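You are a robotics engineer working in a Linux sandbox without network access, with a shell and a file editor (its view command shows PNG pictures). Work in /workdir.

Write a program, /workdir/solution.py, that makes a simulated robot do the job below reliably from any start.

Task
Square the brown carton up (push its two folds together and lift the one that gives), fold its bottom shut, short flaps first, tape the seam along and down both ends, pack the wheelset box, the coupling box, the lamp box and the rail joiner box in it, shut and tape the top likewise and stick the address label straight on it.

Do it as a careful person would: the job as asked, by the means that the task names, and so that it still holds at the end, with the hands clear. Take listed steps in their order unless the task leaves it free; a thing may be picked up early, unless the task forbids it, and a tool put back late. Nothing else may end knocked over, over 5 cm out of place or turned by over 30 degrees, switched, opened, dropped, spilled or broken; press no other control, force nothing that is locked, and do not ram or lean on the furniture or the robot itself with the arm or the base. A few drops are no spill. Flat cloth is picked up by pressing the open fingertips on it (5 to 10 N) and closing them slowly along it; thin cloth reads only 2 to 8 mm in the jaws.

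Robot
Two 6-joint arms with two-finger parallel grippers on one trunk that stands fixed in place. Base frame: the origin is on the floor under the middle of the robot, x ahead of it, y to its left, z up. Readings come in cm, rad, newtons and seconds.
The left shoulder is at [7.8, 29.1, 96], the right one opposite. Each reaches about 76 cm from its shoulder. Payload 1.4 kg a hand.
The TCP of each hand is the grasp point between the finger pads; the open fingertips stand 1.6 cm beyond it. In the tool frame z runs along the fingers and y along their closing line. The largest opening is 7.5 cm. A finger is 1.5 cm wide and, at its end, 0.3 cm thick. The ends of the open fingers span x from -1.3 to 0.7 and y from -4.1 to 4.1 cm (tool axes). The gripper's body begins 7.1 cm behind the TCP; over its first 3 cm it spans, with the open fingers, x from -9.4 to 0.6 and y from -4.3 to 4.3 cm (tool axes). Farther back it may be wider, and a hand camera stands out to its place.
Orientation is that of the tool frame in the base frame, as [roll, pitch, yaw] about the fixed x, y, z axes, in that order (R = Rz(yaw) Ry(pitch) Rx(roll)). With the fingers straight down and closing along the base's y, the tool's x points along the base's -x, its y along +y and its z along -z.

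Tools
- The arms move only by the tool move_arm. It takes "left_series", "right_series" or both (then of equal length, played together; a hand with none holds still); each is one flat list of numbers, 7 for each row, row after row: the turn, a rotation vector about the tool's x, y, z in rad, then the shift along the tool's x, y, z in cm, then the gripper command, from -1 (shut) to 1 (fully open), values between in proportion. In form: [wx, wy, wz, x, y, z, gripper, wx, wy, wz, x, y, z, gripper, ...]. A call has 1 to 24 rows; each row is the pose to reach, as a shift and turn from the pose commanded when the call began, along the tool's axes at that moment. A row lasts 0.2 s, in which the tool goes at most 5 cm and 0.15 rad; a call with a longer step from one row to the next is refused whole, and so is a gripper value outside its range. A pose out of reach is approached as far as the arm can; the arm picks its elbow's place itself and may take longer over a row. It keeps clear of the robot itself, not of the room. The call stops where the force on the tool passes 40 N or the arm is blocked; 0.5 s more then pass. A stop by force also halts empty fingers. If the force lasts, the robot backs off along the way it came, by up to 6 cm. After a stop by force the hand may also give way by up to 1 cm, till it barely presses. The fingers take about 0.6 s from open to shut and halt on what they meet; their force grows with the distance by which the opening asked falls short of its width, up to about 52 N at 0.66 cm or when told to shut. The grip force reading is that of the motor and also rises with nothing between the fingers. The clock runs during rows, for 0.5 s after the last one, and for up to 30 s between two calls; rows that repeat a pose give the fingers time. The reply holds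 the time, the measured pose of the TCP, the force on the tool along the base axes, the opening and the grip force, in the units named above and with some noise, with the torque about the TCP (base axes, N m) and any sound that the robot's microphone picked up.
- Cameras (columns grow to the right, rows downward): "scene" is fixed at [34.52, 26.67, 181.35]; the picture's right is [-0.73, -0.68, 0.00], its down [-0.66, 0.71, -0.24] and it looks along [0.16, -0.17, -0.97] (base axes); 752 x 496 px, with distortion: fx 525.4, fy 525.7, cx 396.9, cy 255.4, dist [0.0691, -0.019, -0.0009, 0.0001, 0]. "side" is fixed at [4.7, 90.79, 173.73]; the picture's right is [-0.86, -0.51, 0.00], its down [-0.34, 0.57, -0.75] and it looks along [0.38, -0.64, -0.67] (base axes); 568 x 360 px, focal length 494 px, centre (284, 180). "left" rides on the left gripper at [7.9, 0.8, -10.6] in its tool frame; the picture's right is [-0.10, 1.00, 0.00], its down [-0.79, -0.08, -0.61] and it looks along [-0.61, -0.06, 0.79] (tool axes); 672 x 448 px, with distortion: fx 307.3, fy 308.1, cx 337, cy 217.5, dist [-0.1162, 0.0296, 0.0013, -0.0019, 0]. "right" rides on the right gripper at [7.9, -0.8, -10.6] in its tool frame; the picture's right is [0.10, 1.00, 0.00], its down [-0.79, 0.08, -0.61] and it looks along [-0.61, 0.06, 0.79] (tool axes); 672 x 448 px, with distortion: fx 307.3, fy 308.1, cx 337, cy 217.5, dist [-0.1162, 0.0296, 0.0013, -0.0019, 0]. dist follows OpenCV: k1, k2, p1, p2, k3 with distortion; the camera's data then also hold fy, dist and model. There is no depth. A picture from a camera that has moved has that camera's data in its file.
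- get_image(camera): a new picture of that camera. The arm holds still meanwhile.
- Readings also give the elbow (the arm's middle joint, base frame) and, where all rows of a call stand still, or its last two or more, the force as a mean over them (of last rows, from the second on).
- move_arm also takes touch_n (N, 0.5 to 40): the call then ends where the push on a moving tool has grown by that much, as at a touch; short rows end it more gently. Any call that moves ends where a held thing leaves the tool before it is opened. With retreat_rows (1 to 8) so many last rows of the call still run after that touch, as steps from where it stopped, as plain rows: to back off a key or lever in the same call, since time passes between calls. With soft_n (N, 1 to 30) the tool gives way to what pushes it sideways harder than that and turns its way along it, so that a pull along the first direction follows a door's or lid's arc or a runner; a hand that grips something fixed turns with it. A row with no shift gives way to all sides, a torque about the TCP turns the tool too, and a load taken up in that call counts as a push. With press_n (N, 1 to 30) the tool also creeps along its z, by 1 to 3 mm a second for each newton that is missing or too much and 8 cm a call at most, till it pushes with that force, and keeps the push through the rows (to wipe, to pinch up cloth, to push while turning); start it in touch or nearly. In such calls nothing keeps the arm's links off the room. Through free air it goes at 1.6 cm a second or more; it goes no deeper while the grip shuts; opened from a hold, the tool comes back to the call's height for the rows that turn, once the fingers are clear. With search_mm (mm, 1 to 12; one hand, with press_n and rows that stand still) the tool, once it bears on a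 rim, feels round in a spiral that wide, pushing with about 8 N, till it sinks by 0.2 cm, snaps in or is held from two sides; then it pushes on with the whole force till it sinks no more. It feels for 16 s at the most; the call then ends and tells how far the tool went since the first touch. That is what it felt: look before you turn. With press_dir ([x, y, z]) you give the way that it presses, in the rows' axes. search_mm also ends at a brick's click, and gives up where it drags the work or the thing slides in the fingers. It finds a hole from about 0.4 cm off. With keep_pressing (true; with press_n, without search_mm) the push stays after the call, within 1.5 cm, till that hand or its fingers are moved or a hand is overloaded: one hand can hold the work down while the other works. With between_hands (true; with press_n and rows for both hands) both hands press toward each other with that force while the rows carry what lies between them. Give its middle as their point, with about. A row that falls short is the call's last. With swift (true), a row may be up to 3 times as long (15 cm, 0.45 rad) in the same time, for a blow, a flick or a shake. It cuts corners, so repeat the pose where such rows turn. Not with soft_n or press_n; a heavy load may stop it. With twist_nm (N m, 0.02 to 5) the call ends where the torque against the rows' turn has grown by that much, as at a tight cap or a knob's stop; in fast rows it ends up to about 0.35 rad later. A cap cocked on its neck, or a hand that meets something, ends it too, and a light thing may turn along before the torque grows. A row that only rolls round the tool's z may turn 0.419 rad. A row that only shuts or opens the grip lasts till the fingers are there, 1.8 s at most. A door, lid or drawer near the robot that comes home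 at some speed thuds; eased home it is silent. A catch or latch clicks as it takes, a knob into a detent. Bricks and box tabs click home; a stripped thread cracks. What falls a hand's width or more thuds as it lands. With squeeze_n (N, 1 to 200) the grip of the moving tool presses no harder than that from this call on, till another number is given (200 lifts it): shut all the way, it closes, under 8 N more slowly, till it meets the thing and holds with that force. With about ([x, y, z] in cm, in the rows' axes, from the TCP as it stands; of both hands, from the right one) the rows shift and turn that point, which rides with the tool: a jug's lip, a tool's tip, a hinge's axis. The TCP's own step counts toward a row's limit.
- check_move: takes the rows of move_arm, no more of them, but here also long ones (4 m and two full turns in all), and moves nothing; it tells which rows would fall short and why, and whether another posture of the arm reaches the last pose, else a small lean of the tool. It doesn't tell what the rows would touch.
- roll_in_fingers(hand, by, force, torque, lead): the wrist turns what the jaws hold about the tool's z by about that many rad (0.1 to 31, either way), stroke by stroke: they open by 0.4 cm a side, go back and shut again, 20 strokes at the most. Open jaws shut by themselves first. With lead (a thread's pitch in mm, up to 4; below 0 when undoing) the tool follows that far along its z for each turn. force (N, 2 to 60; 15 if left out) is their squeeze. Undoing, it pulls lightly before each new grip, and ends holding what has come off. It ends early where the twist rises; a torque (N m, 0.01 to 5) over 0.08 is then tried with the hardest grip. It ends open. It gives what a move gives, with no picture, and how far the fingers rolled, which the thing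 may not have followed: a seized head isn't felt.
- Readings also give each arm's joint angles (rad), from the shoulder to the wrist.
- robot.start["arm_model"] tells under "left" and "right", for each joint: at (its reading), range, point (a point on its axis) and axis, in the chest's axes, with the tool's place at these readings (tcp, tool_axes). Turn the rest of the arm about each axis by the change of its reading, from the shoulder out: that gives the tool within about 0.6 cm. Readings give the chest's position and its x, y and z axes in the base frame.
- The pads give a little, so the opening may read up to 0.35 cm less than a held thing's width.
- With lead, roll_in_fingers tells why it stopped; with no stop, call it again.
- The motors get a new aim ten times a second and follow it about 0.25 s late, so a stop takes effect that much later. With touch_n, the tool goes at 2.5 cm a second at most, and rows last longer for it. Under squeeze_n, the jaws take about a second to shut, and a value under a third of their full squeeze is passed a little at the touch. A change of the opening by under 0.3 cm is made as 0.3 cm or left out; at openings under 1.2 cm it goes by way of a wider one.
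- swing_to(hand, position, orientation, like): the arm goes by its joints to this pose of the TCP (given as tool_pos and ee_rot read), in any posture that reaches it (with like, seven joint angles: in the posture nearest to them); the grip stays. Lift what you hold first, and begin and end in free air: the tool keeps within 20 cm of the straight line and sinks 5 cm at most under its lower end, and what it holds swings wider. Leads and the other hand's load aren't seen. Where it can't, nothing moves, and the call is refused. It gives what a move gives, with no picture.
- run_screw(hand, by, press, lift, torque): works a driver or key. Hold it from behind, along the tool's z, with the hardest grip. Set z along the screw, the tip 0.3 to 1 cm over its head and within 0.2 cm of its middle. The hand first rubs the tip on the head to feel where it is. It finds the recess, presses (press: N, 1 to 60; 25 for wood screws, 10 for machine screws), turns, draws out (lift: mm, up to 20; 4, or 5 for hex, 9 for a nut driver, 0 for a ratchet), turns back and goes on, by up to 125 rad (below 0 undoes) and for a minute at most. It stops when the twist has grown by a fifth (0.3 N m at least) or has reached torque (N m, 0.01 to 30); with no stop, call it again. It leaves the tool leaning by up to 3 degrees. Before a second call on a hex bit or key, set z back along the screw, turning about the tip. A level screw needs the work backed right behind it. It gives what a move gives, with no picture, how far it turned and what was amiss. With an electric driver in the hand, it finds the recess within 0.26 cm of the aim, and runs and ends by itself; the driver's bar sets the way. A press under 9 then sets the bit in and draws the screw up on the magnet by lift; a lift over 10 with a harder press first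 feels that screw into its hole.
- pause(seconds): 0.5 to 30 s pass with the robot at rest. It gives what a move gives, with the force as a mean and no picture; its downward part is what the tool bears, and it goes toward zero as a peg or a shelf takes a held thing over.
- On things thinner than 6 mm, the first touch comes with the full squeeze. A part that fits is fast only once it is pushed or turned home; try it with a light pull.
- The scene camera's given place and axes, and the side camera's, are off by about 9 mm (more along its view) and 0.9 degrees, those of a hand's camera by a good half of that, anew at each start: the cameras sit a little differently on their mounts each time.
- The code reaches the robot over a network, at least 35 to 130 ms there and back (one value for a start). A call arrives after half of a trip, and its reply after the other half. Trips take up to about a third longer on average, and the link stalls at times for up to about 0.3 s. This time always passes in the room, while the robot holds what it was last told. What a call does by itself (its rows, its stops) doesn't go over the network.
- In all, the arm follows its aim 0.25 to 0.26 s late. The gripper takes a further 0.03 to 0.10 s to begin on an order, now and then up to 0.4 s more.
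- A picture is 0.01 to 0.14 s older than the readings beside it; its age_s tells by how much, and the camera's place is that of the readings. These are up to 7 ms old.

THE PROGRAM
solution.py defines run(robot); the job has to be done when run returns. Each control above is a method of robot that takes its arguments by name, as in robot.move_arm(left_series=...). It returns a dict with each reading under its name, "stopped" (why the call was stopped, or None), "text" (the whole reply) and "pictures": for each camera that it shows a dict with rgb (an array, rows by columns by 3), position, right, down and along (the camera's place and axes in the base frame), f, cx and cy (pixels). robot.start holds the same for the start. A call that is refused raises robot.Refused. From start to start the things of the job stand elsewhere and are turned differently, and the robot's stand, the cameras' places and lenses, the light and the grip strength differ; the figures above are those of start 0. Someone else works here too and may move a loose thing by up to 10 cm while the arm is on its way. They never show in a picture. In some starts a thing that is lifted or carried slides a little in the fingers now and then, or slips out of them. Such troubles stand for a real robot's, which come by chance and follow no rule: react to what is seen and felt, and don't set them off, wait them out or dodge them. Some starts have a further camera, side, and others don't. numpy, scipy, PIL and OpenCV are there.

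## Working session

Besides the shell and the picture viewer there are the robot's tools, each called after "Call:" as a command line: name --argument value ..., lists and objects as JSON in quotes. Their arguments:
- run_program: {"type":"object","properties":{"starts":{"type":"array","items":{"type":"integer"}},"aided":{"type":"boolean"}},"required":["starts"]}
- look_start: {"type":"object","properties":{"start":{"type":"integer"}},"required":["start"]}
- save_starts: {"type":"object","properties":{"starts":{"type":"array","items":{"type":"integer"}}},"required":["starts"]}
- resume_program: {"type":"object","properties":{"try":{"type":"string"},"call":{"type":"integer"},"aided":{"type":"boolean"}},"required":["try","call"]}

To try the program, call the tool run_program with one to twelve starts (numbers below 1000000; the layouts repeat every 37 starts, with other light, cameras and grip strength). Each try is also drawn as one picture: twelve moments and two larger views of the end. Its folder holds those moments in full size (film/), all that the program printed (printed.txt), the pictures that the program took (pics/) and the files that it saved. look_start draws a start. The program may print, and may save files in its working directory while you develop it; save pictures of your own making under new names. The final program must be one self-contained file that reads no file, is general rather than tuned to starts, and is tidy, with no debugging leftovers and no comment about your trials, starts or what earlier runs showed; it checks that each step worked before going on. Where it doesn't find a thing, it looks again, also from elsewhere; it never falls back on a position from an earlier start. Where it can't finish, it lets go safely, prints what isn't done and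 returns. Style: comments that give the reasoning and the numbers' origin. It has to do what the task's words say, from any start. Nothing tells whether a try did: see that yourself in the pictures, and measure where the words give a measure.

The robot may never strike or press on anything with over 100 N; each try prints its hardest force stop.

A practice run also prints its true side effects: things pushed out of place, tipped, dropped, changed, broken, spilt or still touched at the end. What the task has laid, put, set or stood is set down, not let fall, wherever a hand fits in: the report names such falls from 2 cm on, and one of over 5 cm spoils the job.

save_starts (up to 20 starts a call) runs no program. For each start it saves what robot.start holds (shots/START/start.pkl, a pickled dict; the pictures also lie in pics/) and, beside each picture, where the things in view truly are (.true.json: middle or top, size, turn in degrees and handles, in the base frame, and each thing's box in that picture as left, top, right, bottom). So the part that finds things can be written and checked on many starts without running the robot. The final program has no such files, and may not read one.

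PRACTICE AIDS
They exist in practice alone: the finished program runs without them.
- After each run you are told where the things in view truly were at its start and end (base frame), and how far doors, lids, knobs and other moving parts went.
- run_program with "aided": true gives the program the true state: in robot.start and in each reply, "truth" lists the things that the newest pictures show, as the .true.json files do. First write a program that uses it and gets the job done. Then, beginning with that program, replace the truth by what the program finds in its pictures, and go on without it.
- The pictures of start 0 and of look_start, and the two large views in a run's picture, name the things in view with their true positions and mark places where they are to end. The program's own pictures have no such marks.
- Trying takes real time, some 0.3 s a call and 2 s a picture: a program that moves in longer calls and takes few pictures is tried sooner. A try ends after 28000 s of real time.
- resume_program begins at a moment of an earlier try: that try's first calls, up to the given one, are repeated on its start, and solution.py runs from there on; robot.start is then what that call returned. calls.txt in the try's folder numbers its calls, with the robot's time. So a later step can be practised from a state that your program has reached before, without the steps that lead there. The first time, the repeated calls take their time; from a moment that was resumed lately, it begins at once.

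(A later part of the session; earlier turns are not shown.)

```bash
cd /workdir && cat src/c_rig.py
```

```text
# ---------------------------------------------------------------------------------------
# Moving the hands
# ---------------------------------------------------------------------------------------

WIDE = 7.5          # the largest opening
NOTHING = vec(0, 0, 0)

# A waypoint: where the hand's working point is to be, the tool's axes, the force that the
# point is to exert there, and the opening (None leaves it as it is).
Goal = namedtuple("Goal", "p R push gap", defaults=(NOTHING, None))


class Hand:
    def __init__(self, name, side):
        self.name, self.side = name, side
        self.gap = WIDE           # the opening last asked for
        self.point = NOTHING      # the working point, in the tool's axes from the fingertips
        self.cargo = ()           # what it holds, as balls
        self.weight = NOTHING, NOTHING

    def read(self, reply):
        self.R = Rotation.from_euler("xyz", reply[self.name + "_ee_rot"]).as_matrix()
        self.tip = vec(*reply[self.name + "_tool_pos"]) + TIP * self.R[:, 2]
        self.width = reply[self.name + "_gripper_width"]

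    @property
    def p(self):
        """Where the working point is, by the readings."""
        return self.tip + self.R @ self.point

    @property
    def joints(self):
        return inverse(self.side, self.tip, self.R)[0]

    def restart(self):
        """The robot takes the measured pose as its new command after a stop."""
        self.command = self.tip, self.R
        self.goal = Goal(self.p, self.R)

    def work_with(self, point):
        self.goal = self.goal._replace(p=self.goal.p + self.goal.R @ (point - self.point))
        self.point = point

    def command_for(self, goal):
        return brace(self.side, goal.p - goal.R @ self.point, goal.R,
                     [self.weight, (self.point, -goal.push)])

    def bulk(self, joints, gap=None):
        return bulk(self.side, joints, self.gap if gap is None else gap, self.cargo)

    def covers(self):
        """Blocks that stand for this arm where it may hide something from a camera."""
        links = forward(self.side, self.joints)[2]
        upper = np.linspace(TURRET * (1, self.side, 1), links[0], 5)
        parts = [((-4.4, 0, -11), (5.5, 5.5, 3)), ((-4.4, 0, -18), (3.6, 3.6, 4)),
                 ((5.5, 0, -13.2), (5.2, 2, 2))]
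        for y in (-self.width / 2 - 0.5, self.width / 2 + 0.5):
            parts += [((-1.5, y, -1.5), (2.5, 0.7, 1.7)), ((-3.5, y, -5.5), (4.5, 1.5, 2.5))]
        return ([Block(self.tip + self.R @ middle, self.R, vec(*half)) for middle, half in parts]
                + [Block(p, LEVEL, vec(3.8, 3.8, 3.8)) for p in (*links, *upper)])


class Rig:
    """The two arms, and what they have to keep clear of."""

    def __init__(self, robot):
        self.robot = robot
        self.left, self.right = self.hands = Hand("left", 1), Hand("right", -1)
        self.obstacles = {}
        self.heard = Counter()
        self.read(robot.start)
        for hand in self.hands:
            hand.restart()

    def read(self, reply):
        for hand in self.hands:
            hand.read(reply)
        for sounds in re.findall(r"heard: (.*)", reply["text"]):
            self.heard.update(re.findall(r"\w+", sounds))

    def other(self, hand):
        return self.right if hand is self.left else self.left

    def blocks(self, without=()):
        return [b for name, group in self.obstacles.items() if name not in without for b in group]

    def pause(self, seconds):
        self.read(self.robot.pause(seconds=seconds))

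    def send(self, goals, **options):
        """Plays one row for each goal. Tells whether a touch ended it; any other stop snags."""
        rows = {hand: [] for hand in goals}
        last = {hand: hand.command for hand in goals}
        for step in zip(*goals.values()):
            ahead = {hand: hand.command_for(goal) for hand, goal in zip(goals, step)}
            # Bracing can lengthen a row beyond the 5 cm and 0.15 rad allowed.
            parts = max(int(max(length(ahead[h][0] - last[h][0]) / 4.6,
                                length(rotvec(last[h][1].T @ ahead[h][1])) / 0.145)) + 1 for h in goals)
            for hand, goal in zip(goals, step):
                (p0, R0), (p1, R1) = last[hand], ahead[hand]
                rows[hand] += [(p0 + (p1 - p0) * share, blend(R0, R1, share), goal)
                               for share in np.arange(1, parts + 1) / parts]
            last = ahead
        for first in range(0, len(next(iter(rows.values()))), 24):
            series = {}
            for hand in goals:
                p0, R0 = hand.command
                series[hand.name + "_series"] = [
                    float(number) for p, R, goal in rows[hand][first:first + 24]
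                    for number in (*rotvec(R0.T @ R), *((p - TIP * R[:, 2] - p0) @ R0 + TIP * Z),
                                   np.clip(2 * goal.gap / WIDE - 1, -1, 1))]
            reply = self.robot.move_arm(**series, **options)
            self.read(reply)
            for hand in goals:
                p, R, hand.goal = rows[hand][first:first + 24][-1]
                hand.command, hand.gap = (p, R), hand.goal.gap
            if reply["stopped"]:
                for hand in self.hands:
                    hand.restart()
                if "touch_n" in options:
                    return True
                raise Snag("a move was stopped: " + reply["stopped"][:60])
            short = [hand for hand in goals if re.search(
                rf"^{hand.name}.*(out of reach|would meet)", reply["text"], re.MULTILINE)]
            for hand in short:
                hand.restart()
            if short:
                raise Snag(f"the {short[0].name} hand fell short of its pose")
        return False

    def move(self, paths, step=1.5, **options):
        """Takes the hands together through their goals, along straight lines of step cm a row."""
        goals = {hand: [hand.goal._replace(gap=hand.gap)] for hand in paths}
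        for targets in zip(*paths.values()):
            starts = [goals[hand][-1] for hand in paths]
            # The force changes by 3 N a row at the most, so that it doesn't come as a blow.
            count = max(int(max(length(b.p - a.p) / step, length(b.push - a.push) / 3,
                                length(rotvec(a.R.T @ b.R)) / min(0.08 * step, 0.13))) + 1
                        for a, b in zip(starts, targets))
            for hand, a, b in zip(paths, starts, targets):
                gap = a.gap if b.gap is None else b.gap
                goals[hand] += [Goal(a.p + (b.p - a.p) * share, blend(a.R, b.R, share),
                                     a.push + (b.push - a.push) * share, a.gap + (gap - a.gap) * share)
                                for share in np.arange(1, count + 1) / count]
        return self.send({hand: rows[1:] for hand, rows in goals.items()}, **options)

    def go(self, hand, *goals, **options):
        return self.move({hand: goals}, **options)

    def shift(self, hand, *offsets, **options):
        """Moves the hand by these offsets from its last goal, and lets its push go."""
        p, R = hand.goal[:2]
        return self.go(hand, *[Goal(p + offset, R) for offset in offsets], **options)

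    def grip(self, hand, gap, **options):
        self.send({hand: [hand.goal._replace(gap=gap)] * 3}, **options)

    def settle(self, hand, goal, within=0.1):
        """Goes to a goal in free air and takes out what the joints' friction leaves over."""
        self.go(hand, goal, step=1)
        for _ in range(2):
            if length(goal.p - hand.p) > within:
                self.go(hand, goal._replace(p=hand.goal.p + 0.8 * (goal.p - hand.p)))

    def feel(self, goals, before=1.0, beyond=2.0, stride=0.4):
        """Edges the hands along their pushes till they meet something near their goals, and
        leaves them bearing on it. Gives how much farther off it was, averaged over the hands.

        The force reading is swamped by friction, but a hand that stops following is plain.
        """
        ways = {hand: goal.push / length(goal.push) for hand, goal in goals.items()}

        def at(depth):
            return {hand: [goal._replace(p=goal.p + ways[hand] * depth, push=NOTHING)]
                    for hand, goal in goals.items()}

        def reached():
            return np.mean([(hand.p - goal.p) @ ways[hand] for hand, goal in goals.items()])

        # The run-up turns the joints' friction the way it will act from here on.
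        self.move({hand: far + at(-before)[hand] for hand, far in at(-before - 1).items()}, step=0.8)
        last = reached()
        lag = np.clip(-before - last, 0, 0.4)
        for depth in np.arange(stride - before, beyond, stride):
            self.move(at(depth))
            if reached() - last < 0.45 * stride:
                offset = reached() + lag
                self.move({hand: [goal._replace(p=goal.p + ways[hand] * offset)]
                           for hand, goal in goals.items()})
                return offset
            last = reached()
        raise Snag("nothing was felt where it should be")

    def travel(self, goals):
        """Takes the hands to their goals, one after the other, clear of everything known."""
        for order in (list(goals), list(goals)[::-1]):
            routes = self.routes({hand: goals[hand] for hand in order})
            if routes:
                for hand, rows in routes.items():
                    self.send({hand: rows})
                return
        raise Snag("there is no free way for the " + " and ".join(h.name for h in goals) + " hand")

    def routes(self, goals):
        postures = {hand: hand.joints for hand in self.hands}
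        routes = {}
        for hand, goal in goals.items():
            gap = hand.gap if goal.gap is None else goal.gap
            end, room = inverse(hand.side, goal.p - goal.R @ hand.point, goal.R)
            if room < -0.04:
                raise Snag(f"the {hand.name} hand can't reach {goal.p.round()}")
            other = self.other(hand)
            route = find_route(postures[hand], end, partial(hand.bulk, gap=max(gap, hand.width)),
                               self.blocks(), other.bulk(postures[other]))
            if route is None:
                return None
            postures[hand] = end
            # Rows as long as a row may be, evenly spaced along the route.
            joints = np.vstack([np.linspace(a, b, 40) for a, b in zip(route, route[1:])])
            tips, axes, _ = forward(hand.side, joints)
            turns = length(rotvec(np.swapaxes(axes[:-1], 1, 2) @ axes[1:]))
            way = np.cumsum([0, *np.maximum(length(np.diff(tips, axis=0)) / 4, turns / 0.13) + 1e-9])
            marks = np.linspace(0, way[-1], int(way[-1]) + 2)[1:]
            tips, axes, _ = forward(hand.side, np.column_stack([np.interp(marks, way, q) for q in joints.T]))
            routes[hand] = [Goal(tip + R @ hand.point, R, NOTHING, gap) for tip, R in zip(tips, axes)]
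        return routes

    def ease(self, hand, goals, without=()):
        """1 if the arm has 8 degrees of room in its joints and 1.5 cm of air at all these
        goals; less as it gets tight, below 0 where it doesn't work."""
        axes = np.array([goal.R for goal in goals])
        joints, room = inverse(hand.side, np.array([g.p for g in goals]) - axes @ hand.point, axes)
        middles, radii = hand.bulk(joints, goals[0].gap)
        air = (distances(middles, self.blocks(("bench", *without))) - radii[:, None]).min()
        return min(np.degrees(room.min()) / 8, air / 1.5, 1)

    def choose(self, hand, styles, goals_of, without=()):
        """The first style of doing something that is easy for the arm, or else the easiest."""
        best = None, -np.inf
        for style in styles:
            ease = self.ease(hand, goals_of(style), without)
            if ease == 1:
                return style
            best = max(best, (style, ease), key=lambda pair: pair[1])
        return best[0]
```

```bash
cd /workdir && cat src/d_vision.py
```

```text
# ---------------------------------------------------------------------------------------
# Seeing: a thing is found by laying its outline and colours over the picture
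# ---------------------------------------------------------------------------------------

# Hue (degrees) of each colour, and how far it may stray under a colour cast.
HUES = {"red": (0, 16), "orange": (31, 12), "yellow": (50, 14), "green": (140, 45),
        "blue": (218, 22)}
DIRECTIONS = 12   # edges are sorted into so many directions


class Shape:
    """What a thing looks like in its own axes: solid blocks, edges and coloured spots."""

    def __init__(self):
        self.blocks, self.points, self.tangents, self.spots = [], [], [], {}

    def edge(self, start, end, spacing=0.7):
        count = int(length(end - start) / spacing) + 1
        shares = (np.arange(count)[:, None] + 0.5) / count
        self.points.append(start + (end - start) * shares)
        self.tangents.append(np.tile((end - start) / length(end - start), (count, 1)))

    def outline(self, corners, spacing=0.7):
        for start, end in zip(corners, np.roll(corners, 1, axis=0)):
            self.edge(start, end, spacing)

    def ring(self, middle, radius):
        self.outline([middle + radius * vec(cos(a), sin(a), 0) for a in range(0, 360, 12)])

    def sheet(self, corner, a, b, open_start=False, open_end=False):
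        """A rectangle of card that spans a and b from its corner. An end that runs on into
        the next sheet is open: it shows no edge."""
        self.edge(corner, corner + b)
        self.edge(corner + a, corner + a + b)
        for start, is_open in ((corner, open_start), (corner + b, open_end)):
            if not is_open:
                self.edge(start, start + a)
        u, v = a / length(a), b / length(b)
        self.blocks.append(Block(corner + (a + b) / 2, np.column_stack([u, v, np.cross(u, v)]),
                                 vec(length(a), length(b), CARD) / 2))

    def cuboid(self, middle, size, spacing=0.7):
        half = vec(*size) / 2
        top = middle + half * np.array([(1, 1, 1), (1, -1, 1), (-1, -1, 1), (-1, 1, 1)])
        self.outline(top, spacing)
        self.outline(top - Z * size[2], spacing)
        for corner in top:
            self.edge(corner, corner - Z * size[2], spacing)
        self.blocks.append(Block(vec(*middle), LEVEL, half))

    def paint(self, colour, xs, ys, zs):
        grid = np.stack(np.meshgrid(xs, ys, zs), -1).reshape(-1, 3)
        self.spots[colour] = np.vstack([self.spots.get(colour, grid[:0]), grid])


def hidden(points, eye, blocks, slack=0.45):
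    """Which points have a block between them and the eye, not counting one they lie on."""
    if not blocks:
        return np.zeros(len(points), bool)
    start, halves = in_blocks(points, blocks)
    ray = in_blocks(eye, blocks)[0] - start
    distance = length(ray)
    ray /= distance[..., None]
    ray[np.abs(ray) < 1e-6] = 1e-6
    a, b = (-halves - start) / ray, (halves - start) / ray
    enters, leaves = np.minimum(a, b).max(-1), np.maximum(a, b).min(-1)
    return ((leaves > np.maximum(enters, slack)) & (leaves < distance)).any(-1)


class View:
    """One picture, freed of distortion, with maps of its edges and colours."""

    def __init__(self, picture, covers=(), shrink=1):
        self.eye = vec(*picture["position"])
        self.axes = np.array([picture[name] for name in ("right", "down", "along")], float)
        self.focal = vec(picture["f"], picture.get("fy", picture["f"])) / shrink
        self.centre = (vec(picture["cx"], picture["cy"]) + 0.5) / shrink - 0.5
        self.covers = list(covers)
        lens = np.vstack([np.column_stack([np.diag(self.focal), self.centre]), Z])
        distortion = vec(*picture.get("dist", [0] * 5))
        rgb = cv2.resize(picture["rgb"], None, fx=1 / shrink, fy=1 / shrink, interpolation=cv2.INTER_AREA)
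        filled = cv2.undistort(np.ones(rgb.shape[:2], np.float32), lens, distortion)
        self.filled = cv2.erode(filled, np.ones((7, 7)), borderValue=0)
        self.rgb = rgb = cv2.undistort(rgb, lens, distortion)
        self.hue, self.saturation, self.value = cv2.split(
            cv2.cvtColor(cv2.GaussianBlur(rgb, (0, 0), 0.8).astype(np.float32) / 255,
                         cv2.COLOR_RGB2HSV))

        # Logarithms make an edge as strong in shadow as in light. Card on wood differs
        # more in tint than in brightness, so the two tints count double.
        red, green, blue = cv2.split(np.log(rgb.astype(np.float32) + 15))
        layers = [cv2.GaussianBlur(layer, (0, 0), blur) for layer, blur in (
            ((red + green + blue) / 3, 0.7), (2 * (red - green), 1.2), (2 * (green - blue), 1.2))]
        slopes = np.array([np.gradient(layer) for layer in layers])
        across = [np.sqrt(((slopes[:, 0] * float(cos(a)) - slopes[:, 1] * float(sin(a))) ** 2).sum(0))
                  for a in np.arange(DIRECTIONS) * 180 / DIRECTIONS]
        # An edge changes the picture across itself but not along itself. A step of 2 % a
        # pixel counts half, so that faint card edges weigh nearly as much as black on white.
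        excess = [np.maximum(across[k] - across[k - DIRECTIONS // 2], 0) for k in range(DIRECTIONS)]
        self.edges = np.array([cv2.GaussianBlur(e / (e + 0.02), (0, 0), 0.7) for e in excess])
        # Where the edges lie amid others, as in print, a match says little.
        self.edges -= np.array([cv2.blur(e, (11, 11)) for e in self.edges]) * 0.5
        self.colours = {}

    def colour(self, name):
        """From 0 to 1: how well each pixel has this colour."""
        if name not in self.colours:
            saturation, value = self.saturation, self.value
            if name == "white":
                match = np.clip((0.35 - saturation) * 6, 0, 1) * np.clip((value - 0.4) * 5, 0, 1)
            elif name == "dark":
                match = np.clip((0.45 - value) * 5, 0, 1) * np.clip((0.6 - saturation) * 5, 0, 1)
            elif name == "slate":
                match = (np.abs(self.hue - 205) < 45) * np.clip(saturation * 8, 0, 1)
            else:
                hue, stray = HUES[name]
                match = (np.exp(-(fold_angle(self.hue - hue) / stray) ** 2)
                         * np.clip(saturation / 0.7, 0, 1))
            self.colours[name] = match.astype(np.float32)
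        return self.colours[name]

    def pixels(self, points):
        local = (points - self.eye) @ self.axes.T
        return local[..., :2] / np.maximum(local[..., 2:], 1) * self.focal + self.centre

    def shows(self, points):
        inside = sample(self.filled[None], self.pixels(points), 0) > 0.9
        return inside & ~hidden(points, self.eye, self.covers)

    def match(self, shape, places, spread=0):
        """How well the shape fits at each of the places (rows of x, y, z, yaw).

        What is hidden is worked out at the first place, so the others must lie near it.
        With a spread, an edge may be that many pixels off.
        """
        c, s = cos(places[:, 3:]), sin(places[:, 3:])

        def placed(points):
            x, y, z = points.T
            return np.stack([c * x - s * y, s * x + c * y, z + 0 * c], -1) + places[:, None, :3]

        def visible(points):
            eye = Place(places[0, :3], places[0, 3]).local(self.eye)
            return ~hidden(points, eye, shape.blocks)

        def mean(values, points):
            # What is covered counts a little against a place, or a sliver would fit best.
            clear = self.shows(placed(points)[0])
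            return (values * clear).sum(-1) / (clear.sum() + 0.15 * (~clear).sum() + 1e-6)

        points, tangents = np.vstack(shape.points), np.vstack(shape.tangents)
        keep = visible(points)
        points, tangents = points[keep], tangents[keep]
        uv = self.pixels(placed(points))
        run = self.pixels(placed(points + tangents * 0.3)) - uv
        direction = np.round(np.arctan2(run[..., 1], run[..., 0]) / np.pi * DIRECTIONS)
        score = mean(sample(self.spread(spread), uv, direction.astype(int) % DIRECTIONS), points)
        for name, spots in shape.spots.items():
            spots = spots[visible(spots)]
            tint = sample(self.colour(name)[None], self.pixels(placed(spots)), 0)
            score += 0.5 * mean(tint, spots) / len(shape.spots)
        return score

    def spread(self, reach):
        if reach not in self.colours:
            patch = np.ones((2 * reach + 1,) * 2, np.uint8)
            self.colours[reach] = np.array([cv2.dilate(e, patch) for e in self.edges])
        return self.colours[reach]

    def polish(self, shape, place, step=0.5):
        """Climbs from a place to the best fit nearby; gives that place and its score."""
        radius = length(np.vstack(shape.points)[:, :2]).mean()
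        moves = np.array([(x, y, 0, np.degrees(a / radius))
                          for x in (0, -1, 1) for y in (0, -1, 1) for a in (0, -1, 1)])
        best = np.append(place.p, place.yaw)
        while step > 0.04:
            scores = self.match(shape, best + moves * step)
            best = best + moves[scores.argmax()] * step
            step *= 0.5 if scores.argmax() == 0 else 0.9
        return Place(best[:3], best[3]), scores.max()

    def find(self, shape, guess, reach, swing):
        """The best fit within reach (cm in x and y) and swing (degrees) of a guess."""
        radius = length(np.vstack(shape.points)[:, :2]).mean()
        # A grid whose nearest node is at most three pixels off, tile by tile.
        step = 5 * length(guess.p - self.eye) / self.focal[0]
        yaws = guess.yaw + both_ways(swing, np.degrees(step / radius))
        tile = np.stack(np.meshgrid(*[both_ways(3 * step, step)] * 2, [0]), -1).reshape(-1, 3)
        leads = []
        for x in both_ways(np.broadcast_to(reach, 2)[0] + 3 * step, 7 * step):
            for y in both_ways(np.broadcast_to(reach, 2)[1] + 3 * step, 7 * step):
                for sector in np.array_split(np.sort(yaws), int(swing / 20) + 1):
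                    sector = sector[np.argsort(np.abs(sector - sector.mean()))]
                    places = np.array([(*p, yaw) for yaw in sector for p in guess.p + (x, y, 0) + tile])
                    scores = self.match(shape, places, spread=2)
                    leads.append((scores.max(), places[scores.argmax()]))
        leads.sort(key=lambda lead: -lead[0])
        fits = [self.polish(shape, Place(row[:3], row[3]), step / 2) for _, row in leads[:5]]
        return max(fits, key=lambda fit: fit[1])


def both_ways(reach, step):
    """0, then steps to either side as far as reach."""
    count = int(reach / step + 1e-6)
    return np.array(sorted(range(-count, count + 1), key=abs)) * step


def sample(maps, uv, layer):
    """Values of the maps between their pixels."""
    uv = np.clip(uv, 0, vec(*maps.shape[:0:-1]) - 1.001)
    (u, v), (s, t) = np.moveaxis(uv.astype(int), -1, 0), np.moveaxis(uv % 1, -1, 0)
    return ((maps[layer, v, u] * (1 - s) + maps[layer, v, u + 1] * s) * (1 - t)
            + (maps[layer, v + 1, u] * (1 - s) + maps[layer, v + 1, u + 1] * s) * t)


def box_shape(name):
    """A small box about the middle of its foot. White print covers the middle of its top."""
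    colour, (long, wide, high) = BOXES[name]
    shape = Shape()
    shape.cuboid(Z * high / 2, (long, wide, high), spacing=0.4)
    along, across = np.linspace(-0.43, 0.43, 7) * long, np.linspace(-0.4, 0.4, 5) * wide
    shape.paint(colour, along, across[[0, -1]], high)
    shape.paint(colour, along[[0, -1]], across, high)
    return shape


def board_shape():
    shape = Shape()
    x, y = BOARD[0] / 2, BOARD[1] / 2
    shape.outline([vec(x, y, 0), vec(x, -y, 0), vec(-x, -y, 0), vec(-x, y, 0)], spacing=1.5)
    shape.paint("slate", np.linspace(1 - x, x - 1, 15), (1 - y, y - 1), 0)
    shape.paint("slate", (1 - x, x - 1), np.linspace(1 - y, y - 1, 7), 0)
    return shape


def label_shape(on_feeder):
    """The label about its middle, the overhanging end toward -x."""
    shape = Shape()
    x, y = LABEL[0] / 2, LABEL[1] / 2
    shape.outline([vec(x, y, 0), vec(x, -y, 0), vec(-x, -y, 0), vec(-x, y, 0)], spacing=0.4)
    shape.paint("white", np.linspace(0.4 - x, x - 0.4, 9), (0.4 - y, y - 0.4), 0)
    if on_feeder:
        shape.paint("dark", np.linspace(-2, 7.5, 6), (-5, 5), 0)
        shape.paint("dark", (6.6, 7.7), np.linspace(-4, 4, 5), 0)
    return shape


def gun_shape():
    """The tape gun on its side, about the point of the bench under its handle's middle."""
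    shape = Shape()
    shape.cuboid(Z * 2.9, (13, 2.2, 3.4))
    shape.paint("red", np.linspace(-6, 6, 12), (-0.4, 0.4), 4.6)
    hub = vec(13, 2.45, 5.5)
    shape.ring(hub, 5.5)
    shape.ring(hub, 3.8)
    shape.paint("red", hub[0] + vec(-2, 0, 2), hub[1] + vec(-2, 0, 2), hub[2])
    shape.ring(vec(23.5, -3.3, 5.5), 1.25)
    return shape


def flat_shape():
    """The flat carton about the middle of its lower long wall; from above only the left
    and the back wall show, with their flaps and the slots between them."""
    shape = Shape()
    left, crease, right = HALF_Y, HALF_Y - 2 * HALF_X, -HALF_Y - 2 * HALF_X
    shape.outline([vec(OPEN, left, 0.9), vec(OPEN, right, 0.9),
                   vec(-OPEN, right, 0.9), vec(-OPEN, left, 0.9)])
    shape.edge(vec(-OPEN, crease, 1.2), vec(OPEN, crease, 1.2))
    for x in (-LONG_HINGE, LONG_HINGE):
        shape.edge(vec(x, left, 1.2), vec(x, right, 1.2), spacing=2)
    return shape


def fingertip_shape(hand, view):
    """The outline of the last 3 cm of the shut fingers, drawn at the height of their tips."""
    points = hand_points(0)
    points = points[points[:, 2] >= -3]
    rays = hand.tip + points @ hand.R.T - view.eye
    level = view.eye - hand.tip + rays * (hand.tip - view.eye)[2] / rays[:, 2:]
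    hull = cv2.convexHull(level[:, :2].astype(np.float32), returnPoints=False)[:, 0]
    shape = Shape()
    for a, b in zip(hull, np.roll(hull, 1)):
        if max(points[a, 2], points[b, 2]) > -3:
            shape.edge(level[a], level[b], spacing=0.2)
    shape.spots["dark"] = (level + level.mean(0)) / 2
    return shape


class Carton(namedtuple("Carton", "place lying foot_shut shear near far left right",
                        defaults=(0,) * 5)):
    """The opened carton. Its place is the middle of its walls. The end that is worked on
    next is up, or faces the robot while it lies; the other end is its foot. Shear is how
    many degrees its corners are out of square, the far (or upper) wall to the left.
    The last four are how far the flaps of the working end are folded."""

    def grounded(self):
        """The same, with its middle at the height that the bench gives it."""
        height = MID_X * cos(self.shear) + CARD / 2 if self.lying else SHUT if self.foot_shut else OPEN
        return self._replace(place=self.place._replace(p=vec(*self.place.p[:2], BENCH + height)))

    def shape(self):
        shape = Shape()
        across, along, up = (ry(-90) if self.lying else LEVEL).T
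        slant = across * cos(self.shear) + along * sin(self.shear)
        walls = ((-slant * MID_X, along * MID_Y, LONG_HINGE, self.near),
                 (slant * MID_X, along * MID_Y, LONG_HINGE, self.far),
                 (along * MID_Y, slant * MID_X, SHORT_HINGE, self.left),
                 (-along * MID_Y, slant * MID_X, SHORT_HINGE, self.right))
        for middle, half, hinge, fold in walls:
            inward = np.cross(up, half) / length(half)
            inward *= -np.sign(inward @ middle)
            foot = hinge if self.foot_shut else hinge + FLAP
            shape.sheet(middle - half - up * foot, 2 * half, up * (foot + hinge), open_end=abs(fold) < 25)
            shape.sheet(middle - half * 0.97 + up * hinge, 1.94 * half,
                        FLAP * (up * cos(fold) + inward * sin(fold)), open_start=True)
        return shape

    def block(self):
        flaps = min(self.near, self.far, self.left, self.right)
        top, foot = SHUT + FLAP * max(cos(flaps), 0), SHUT if self.foot_shut else OPEN
        long = 2 * (END + MID_X * abs(sin(self.shear)))
        if self.lying:
            return block(self.place, ((foot - top) / 2, 0, 0), (top + foot, long, 2 * MID_X + CARD))
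        return block(self.place, (0, 0, (top - foot) / 2), (2 * MID_X + CARD, long, top + foot))

    def fit(self, view, unknown, reach, swing):
        """The carton as the view shows it, and the score. The unknown angles are tried in
        turn, and the place is mended after each round."""
        place, score = view.find(self.shape(), self.place, reach, swing)
        carton = self._replace(place=place)
        for steps in (np.arange(-3, 4) * 12, np.arange(-3, 4) * 3) if unknown else ():
            for name in unknown:
                scale = 0.5 if name == "shear" else 1
                tries = [carton._replace(**{name: getattr(carton, name) + step * scale}).grounded()
                         for step in steps]
                carton = max(tries, key=lambda c: view.match(c.shape(), np.array([[*c.place.p, c.place.yaw]]))[0])
            place, score = view.polish(carton.shape(), carton.place)
            carton = carton._replace(place=place)
        return carton, score
```

```bash
cd /workdir && sed -n 1,400p src/e_job.py
```

```text
# ---------------------------------------------------------------------------------------
# The job
# ---------------------------------------------------------------------------------------

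# For the things that lie about: shape, least score of a true match, middle and size.
THINGS = {
    "board": (board_shape(), 0.4, (0, 0, -BOARD[2] / 2), BOARD),
    "label": (label_shape(True), 0.7, (1.4, 0, -3.75), (14.2, 12, 7.5)),
    "gun": (gun_shape(), 0.45, (9.3, 1.75, 2.9), (30.7, 12.5, 5.8)),
    "flat carton": (flat_shape(), 0.2, (0, -HALF_X, 0.6), (2 * OPEN, 2 * (HALF_X + HALF_Y), 1.2)),
    **{name: (box_shape(name), 0.42, (0, 0, size[2] / 2), size) for name, (_, size) in BOXES.items()},
}
CARTON_SCORE = 0.2

# The gun is worked with the fingers 4 cm ahead of its handle's middle and the tool's x
# toward its nose: only so can the wrist roll it through the whole stroke.
WORKING_GRIP = 4, 0, 0.5
ROLLER = vec(19.5, 3.3, -2.4)      # its middle, from the fingertips
ROLLER_RADIUS = 1.25
GUN_WEIGHT = vec(7.5, 0, -1.9), -4.3 * Z
GUN_BALLS = ([(x, 0, -2.4, 2) for x in (-9, -5, -1)]
             + [(9 + 4 * cos(a), -2.45 + 4 * sin(a), z, 1.6) for a in range(0, 360, 45) for z in (-3.8, -1)]
             + [(x, y, z, 1.4) for x, y in ((19.5, 3.3), (17, 1), (15, 2.5)) for z in (-3.9, -0.9)])

# The carton is worked on with its right end turned toward the right arm, which can then
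# reach round to the far flap while the left hand brings the gun from the near side.
WORK_YAW = -22


class Job:
    def __init__(self, robot):
        self.robot = robot
        self.rig = Rig(robot)
        self.left, self.right = self.rig.hands
        self.places = {}
        self.carton = None
        self.scene_error = NOTHING, LEVEL

    def steps(self):
        """What is to be done, in order."""
        close = (("fold the short flaps of the {}", self.fold_short_flaps),
                 ("fold the long flaps of the {}", self.fold_long_flaps),
                 ("tape the {}", self.tape))
        return [("find the things", self.survey),
                ("lay the tape gun ready", self.park_gun),
                ("square the carton up", self.square),
                ("stand the carton bottom up", self.stand_up),
                *[(name.format("bottom"), step) for name, step in close],
                ("turn the carton over", self.turn_over),
                *[("pack the " + name, partial(self.pack, name)) for name in BOXES],
                *[(name.format("top"), step) for name, step in close],
                ("put the tape gun back", self.return_gun),
                ("stick the label on", self.stick_label)]

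    # -- Looking ------------------------------------------------------------------------

    def look(self, camera="scene"):
        picture = self.robot.get_image(camera=camera)["pictures"][camera]
        view = View(picture, self.left.covers() + self.right.covers(), 1 if camera == "scene" else 2)
        if camera == "scene":
            self.correct(view)
        return view

    def correct(self, view):
        shift, turned = self.scene_error
        view.eye, view.axes = view.eye + shift, view.axes @ turned.T

    def rest(self, *hands):
        """Takes the hands out to the sides, in front of the bench and out of the view."""
        goals = {hand: Goal(vec(29, 55 * hand.side, 100), aim(47 * hand.side, 30))
                 for hand in hands or self.rig.hands if not len(hand.cargo)}
        goals = {hand: goal for hand, goal in goals.items() if length(goal.p - hand.p) > 3}
        if goals:
            self.rig.travel(goals)

    def note(self, name, place):
        self.places[name] = place
        self.rig.obstacles[name] = [block(place, *THINGS[name][2:])]

    def note_carton(self, carton):
        self.carton = carton.grounded()
        self.rig.obstacles["carton"] = [self.carton.block()]

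    def spot(self, view, name, guesses, reach, swing):
        """Notes the thing's place if the view shows it near one of the guesses."""
        shape, enough = THINGS[name][:2]
        place, score = max((view.find(shape, guess, reach, swing) for guess in guesses),
                           key=lambda fit: fit[1])
        if score > enough:
            self.note(name, place)
        return score > enough

    def search(self, name):
        """Finds a thing that is no longer where it was: from above, else from the hands."""
        last = self.places[name]
        self.rest()
        if self.spot(self.look(), name, [last], 12, 60):
            return
        hand = self.left if last.p[1] > 5 else self.right
        toward = last.p - TURRET * (1, hand.side, 1)
        for azimuth in bearing(toward) + vec(0, 25, -25):
            self.rig.travel({hand: Goal(last.p + rz(azimuth) @ vec(-9, 0, 22), aim(azimuth, 25))})
            if self.spot(self.look(hand.name), name, [last], 12, 45):
                return
        raise Snag(f"the {name} is not to be found")

    def reach_for(self, name, goals_of, camera):
        """Travels to goals beside a thing, and makes sure that it hasn't been moved since."""
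        shape, enough = THINGS[name][:2]
        for _ in range(4):
            self.rig.travel(goals_of(self.places[name]))
            place, score = self.look(camera).find(shape, self.places[name], 2.5, 10)
            # A hand's camera is itself about half a centimetre off.
            if score > 0.8 * enough and not place.differs(self.places[name], 1.6, 9):
                return self.places[name]
            self.search(name)
        raise Snag(f"the {name} keeps being elsewhere")

    def see_carton(self, *unknown, clear=True):
        """Measures the carton's place and the named angles."""
        for _ in range(2):
            if clear:
                self.rest()
            view = self.look()
            for reach, swing in ((3, 10), (13, 40)):
                carton, score = self.carton.fit(view, unknown, reach, swing)
                if score > CARTON_SCORE:
                    return self.note_carton(carton)
        raise Snag("the carton is not to be seen as it should be")

    def approach(self, goals_of):
        """Travels to goals beside the carton, and makes sure that it hasn't been moved."""
        for _ in range(3):
            self.rig.travel(goals_of(self.carton.place))
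            carton, score = self.carton.fit(self.look(), (), 2, 5)
            if score > 0.7 * CARTON_SCORE and not carton.place.differs(self.carton.place, 0.8, 3):
                return self.carton.place
            self.see_carton()
        raise Snag("the carton keeps being elsewhere")

    def survey(self):
        # Till the things are found, all that is lower than the feeder counts as taken.
        # Behind the work stands the instruction card.
        self.rig.obstacles = {"bench": [Block(vec(100, 0, BENCH - 20), LEVEL, vec(73, 200, 20))],
                              "card": [Block(vec(80, 25, 95), LEVEL, vec(15, 27, 15))],
                              "unseen": [Block(vec(65, 0, BENCH), LEVEL, vec(35, 70, 9))]}
        self.calibrate()
        self.rest()
        view = self.look()
        found = self.spot(view, "board", [Place(vec(57, -18, BENCH + BOARD[2]), 0)], (12, 16), 35)
        if found:
            board = self.places["board"]
            ends = [Place(board.at(11 * end, 0, LABEL_Z - board.p[2]), board.yaw + 90 - 90 * end)
                    for end in (1, -1)]
            found = (self.spot(view, "label", ends, 6, 15)
                     and all(self.spot(view, name, [board], (20, 10), 30) for name in BOXES))
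        if not (found and self.spot(view, "flat carton", [Place(vec(48, 20, BENCH), 0)], (10, 18), 35)):
            raise Snag("not everything is in view")
        guess = Place(vec(42, 42, BENCH), 0)
        if not self.spot(view, "gun", [guess], (10, 18), 35):
            self.places["gun"] = guess
            self.search("gun")
        del self.rig.obstacles["unseen"]
        self.gun_home = self.places["gun"]
        corners = np.array([board.at(x * BOARD[0] / 2, y * BOARD[1] / 2, 0) for x in (-1, 1) for y in (-1, 1)])
        # There is bench at least as near as the board and the gun's butt, which lie on it.
        self.front = min(corners[:, 0].min(), self.gun_home.at(-6.5, 0, 0)[0])
        self.board_edge = corners[:, 1].max()

    def calibrate(self):
        """The scene camera is a centimetre and a degree off. Show it the fingertips, flat
        side up, over the middle of the work, and correct it so that it agrees with them."""
        self.scene_error = NOTHING, LEVEL
        tips, rays = [], []
        for x, inward, azimuth, tilt in ((50, 7, 60, 72), (45, 10, 25, 65)):
            self.rig.travel({hand: Goal(vec(x, 15 + hand.side * inward, 93),
                                        aim(20 - hand.side * (azimuth + 10), tilt, 90 * hand.side), gap=0)
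                             for hand in self.rig.hands})
            view = self.look()
            view.covers = []
            for hand in self.rig.hands:
                place, score = view.find(fingertip_shape(hand, view), Place(hand.tip, 0), 5, 0)
                if score > 0.7:
                    tips.append(hand.tip)
                    rays.append((place.p - view.eye) / length(place.p - view.eye))
        if len(tips) < 2:
            raise Snag("the scene camera doesn't show the fingertips")
        # Least squares for a shift and a turn, each in units of its usual size: 0.3 cm for
        # a fingertip, 0.7 cm and half a degree an axis for the camera.
        terms, misses = [np.eye(6)], [np.zeros(6)]
        for tip, ray in zip(tips, rays):
            across = np.eye(3) - np.outer(ray, ray)
            swung = np.cross(np.eye(3), ray).T * length(tip - view.eye)
            terms.append(np.hstack([across * 0.7, swung * np.radians(0.5)]) / 0.3)
            misses.append(across @ (tip - view.eye) / 0.3)
        error = np.linalg.lstsq(np.vstack(terms), np.hstack(misses), rcond=None)[0]
        self.scene_error = error[:3] * 0.7, turn(error[3:] * np.radians(0.5))

    # -- The tape gun ---------------------------------------------------------------------

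    def grasp_gun(self, spot, roll):
        """Shuts the left hand on the handle at a spot in the gun's axes."""
        rig, hand = self.rig, self.left

        def over(gun):
            return {hand: Goal(gun.at(*spot) + 7 * Z, aim(gun.yaw, 0, roll), gap=WIDE)}

        gun = self.reach_for("gun", over, "left")
        rig.go(hand, Goal(gun.at(*spot), aim(gun.yaw, 0, roll)))
        rig.grip(hand, 0, squeeze_n=200)
        if not 1.5 < hand.width < 3:   # the handle is 2.2 cm thick
            self.let_gun_go()
            raise Snag("the fingers missed the gun's handle")
        return gun

    def let_gun_go(self):
        self.rig.grip(self.left, WIDE)
        self.rig.shift(self.left, 7 * Z, step=2.5)

    def slide_gun(self, target):
        """Slides the gun over the bench. It turns about its handle with its nose far from
        the robot, so it goes outward before it turns to the left, and turns back first."""
        spot = 0, 0, 0.8
        gun = self.grasp_gun(spot, 0)
        via = Place(target.p, gun.yaw) if target.yaw > gun.yaw else Place(gun.p, target.yaw)
        self.rig.go(self.left, *[Goal(place.at(*spot), aim(place.yaw, 0)) for place in (via, target)], step=2)
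        self.let_gun_go()
        self.note("gun", target)

    def park_gun(self):
        """Lays the gun out of the carton's way, nose to the left, where the wrist can
        take it from both sides."""
        first = max(50, self.places["flat carton"].p[1] + 22, self.flat_spot().p[1] + 22)
        spots = [Place(vec(self.front + x, first + y, BENCH), yaw)
                 for y in (0, -2, -4) for x in (9, 7.5, 6) for yaw in (98, 103, 108)]

        def grasps(gun):
            return [Goal(gun.at(*spot) + up * Z, aim(gun.yaw, 0, roll))
                    for spot, roll in (((0, 0, 0.8), 0), (WORKING_GRIP, 180)) for up in (0, 7)]

        self.gun_park = self.rig.choose(self.left, spots, grasps, without=("gun", "flat carton"))
        self.slide_gun(self.gun_park)

    def return_gun(self):
        self.slide_gun(self.gun_home)

    def take_gun(self):
        hand = self.left
        self.grasp_gun(WORKING_GRIP, 180)
        del self.rig.obstacles["gun"]
        hand.weight, hand.cargo = GUN_WEIGHT, GUN_BALLS
        self.rig.shift(hand, NOTHING, 6 * Z)

    def lay_gun_down(self):
        hand, gun = self.left, self.gun_park
        hand.work_with(NOTHING)
        down = Goal(gun.at(*WORKING_GRIP), aim(gun.yaw, 0, 180))
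        self.rig.travel({hand: down._replace(p=down.p + 5 * Z)})
        self.rig.go(hand, down._replace(p=down.p + 0.5 * Z), step=0.8)
        hand.weight, hand.cargo = (NOTHING, NOTHING), ()
        self.rig.go(hand, down)
        self.let_gun_go()
        self.note("gun", gun)

    # -- Squaring -------------------------------------------------------------------------

    def flat_spot(self):
        """Where both hands get at the folds: the right one needs 4 cm beside the board."""
        return Place(vec(np.clip(self.front + 11, 45, 49), max(20, self.board_edge + 29), BENCH), -6)

    def drag_flat(self, target):
        """Slides the flat carton with a fingertip on each of its upper walls."""
        styles = {self.left: (2, 3, aim(0, 15)), self.right: (2, -17, aim(40, 25, -20))}

        def tips(place, height, force=0):
            return {hand: Goal(place.at(x, y, height), place.R @ R, -force * Z, 0)
                    for hand, (x, y, R) in styles.items()}

        flat = self.reach_for("flat carton", partial(tips, height=5), "scene")
        stations = tips(flat, 1.3), tips(flat, 0.9, 6), tips(target, 0.9, 6), tips(target, 1.3), tips(target, 5)
        self.rig.move({hand: [goals[hand] for goals in stations] for hand in styles}, step=1)
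        self.note("flat carton", target)
        self.search("flat carton")

    def square(self):
        if self.carton is None:
            if self.places["flat carton"].differs(self.flat_spot(), 2.5, 9):
                self.drag_flat(self.flat_spot())
            self.raise_wall()
        self.lean_over()
        self.see_carton("shear")
        if abs(self.carton.shear) > 12:
            raise Snag("the carton doesn't stay square")

    def raise_wall(self):
        """Pushes the folds together and lifts the right one till its wall is upright.

        The left fingertip stands on the bench as a stop. The right one has to bear on the
        fold at the height of the crease, a little over half a centimetre up: then the two
        layers part as it lifts. Higher or lower, the whole carton is lifted shut.
        """
        rig, left, right = self.rig, self.left, self.right
        stop_pose = rz(15) @ ry(-12) @ aim(-90, 24, 90)
        low_pose = rz(-12) @ ry(-14) @ rx(30) @ aim(0, 0)
        wall = 2 * HALF_X

        def beside(flat, height=2):
            return {left: Goal(flat.at(0.3, HALF_Y + 1.5, height), flat.R @ stop_pose, gap=0),
                    right: Goal(flat.at(0.3, -HALF_Y - wall - 1.5, height), flat.R @ low_pose, gap=0)}

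        def arc(angle, force, high_pose):
            radius = -along * cos(angle) + Z * sin(angle)
            return Goal(start + along * wall - 0.5 * Z + radius * wall,
                        flat.R @ blend(low_pose, high_pose, (angle - 20) / 60), -radius * force)

        for height in (0.65, 0.8, 0.5, 0.65, 0.95, 0.35):
            flat = self.reach_for("flat carton", beside, "scene")
            along = flat.R @ Y
            rig.move({hand: [goal._replace(push=-6 * Z)] for hand, goal in beside(flat, 0).items()}, step=0.5)
            stop, foot = left.tip, right.tip
            rig.move({left: [Goal(stop, left.goal.R, 8 * left.goal.R[:, 2] - 2 * Z)],
                      right: [Goal(foot + height * Z, right.goal.R)]})
            rig.settle(right, Goal(foot + height * Z, right.goal.R), within=0.07)
            rig.shift(right, 4 * along, step=0.5)
            start, chord = right.tip, length(right.tip - left.tip)
            rig.go(right, *[Goal(start + up * Z, flat.R @ low_pose, along * force)
                            for up, force in ((1, 3.5), (3, 3.5), (3, 10), (3, 16), (3, 4))], step=0.5)
            high_pose = rig.choose(right, [rz(5) @ ry(-a) @ rx(b) @ aim(0, 0) for a, b in ((32, 32), (38, 37), (44, 42))],
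                                   lambda pose: [arc(a, 2, pose) for a in (50, 90)], without=("flat carton",))
            rig.go(right, arc(20, 3.5, high_pose), arc(30, 3, high_pose), step=1)
            # With the wall raised by 30 degrees, the folds are 1.2 cm closer than when flat.
            if length(right.tip - left.tip) < chord - 0.6:
                break
            rig.go(right, arc(15, 3, high_pose), Goal(start, flat.R @ low_pose, along * 2), step=1)
            rig.move({hand: [Goal(p + 0.5 * Z, hand.goal.R), Goal(p + 3 * Z + hand.side * along, hand.goal.R)]
                      for hand, p in ((left, stop), (right, foot))})
            self.note("flat carton", Place(vec(*(stop - flat.R @ vec(0.3, HALF_Y + 0.4, 0))[:2], BENCH), flat.yaw))
        else:
            raise Snag("the flat carton doesn't open")
        rig.go(right, *[arc(a, 2.5, high_pose) for a in range(40, 90, 10)], step=1.2)
        rig.go(left, Goal(stop + 0.5 * Z + along, left.goal.R), Goal(stop + 3 * Z + 4 * along, left.goal.R))
        rig.go(right, arc(90, 2.5, high_pose), step=1.2)
        del rig.obstacles["flat carton"]
        self.note_carton(Carton(Place(start + along * (wall + HALF_Y + 0.3) - flat.R @ X * 0.3, flat.yaw), True, False))

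    def lean_over(self):
        """The creases spring back by about 50 degrees. So the carton is leant 45 degrees
        past square by a fingertip on its upper wall, and kept so while they creep."""
        rig, left, right = self.rig, self.left, self.right
        place, begin = self.carton.place, int(90 + self.carton.shear)
        pose = place.R @ ry(-25) @ aim(-90, 20, 90)
        # The creases of the lower wall lie one card up, and the fingertip two more above that.
        pivot = vec(*place.at(0, -2 - HALF_X * sin(self.carton.shear), 0)[:2], BENCH + 2 * CARD)

        def on_top(angle, radius):
            return Goal(pivot + place.R @ vec(0, -cos(angle), sin(angle)) * radius, pose, gap=0)

        top = on_top(begin, 2 * HALF_X)
        rig.travel({left: top._replace(p=top.p + 3 * Z)})
        pivot += Z * -rig.feel({left: top._replace(p=top.p + 0.3 * Z, push=-5 * Z)}) + 0.3 * Z
        if length(right.tip - place.p) < 20:
            rig.shift(right, 1.5 * Z - place.R @ Y * 3)
        rig.go(left, *[on_top(a, 13.9) for a in range(begin, 125, 10)], on_top(130, 14.1), on_top(136, 14.1), step=1.2)
        rig.pause(10)
        rig.go(left, *[on_top(a, 14.3) for a in (130, 120, 110, 100, 88)], on_top(88, 18), step=1.2)
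        self.note_carton(self.carton._replace(shear=0))

    # -- Turning --------------------------------------------------------------------------

    def tumble(self, grip, radius, after):
        """A quarter turn, near side up. The carton is pinched between two fingertips on its
        end walls, at grip (x and z), off its centre of mass toward the side that is to come
        up. Lifted by radius, it swings round under its own weight; it is set down as after.
        """
        rig = self.rig
        after = after.grounded()
        end = Place(after.place.at(grip[1], 0, -grip[0]), after.place.yaw)
        # Swinging, the far side reaches out by the radius, which must stay short of the card.
        high = Place(vec(min(end.p[0] - 2, 61 - radius), end.p[1], BENCH + radius + 0.6), end.yaw)

        def path(place):
            start = Place(place.at(grip[0], 0, grip[1]), place.yaw)
            return [start, Place(start.p + (high.p - start.p) * (0.4, 0.15, 0.5), start.yaw), high,
                    Place(end.p + end.R @ vec(-1.5, 0, 1.2), end.yaw), Place(end.p + 0.1 * Z, end.yaw)]

        def touch(hand, style, axis, half, force=0):
            azimuth, tilt = style
            R = aim(axis.yaw / 2 - hand.side * azimuth, tilt, 90 * hand.side)
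            # The corner on the camera's side is the one that touches.
            return Goal(axis.at(0, hand.side * half, 0) - 0.7 * R[:, 0], R, axis.R @ Y * -hand.side * force, 0)

        styles = {hand: rig.choose(hand, [(first - less, tilt) for tilt in (70, 62, 54) for less in (0, 8, 16)],
                                   lambda style: [touch(hand, style, axis, half) for axis in path(self.carton.place)
                                                  for half in (END, END + 3)], without=("carton",))
                  for hand, first in ((self.left, 65), (self.right, 72))}

        def pinch(axis, half, force=0):
            return {hand: touch(hand, style, axis, half, force) for hand, style in styles.items()}
```

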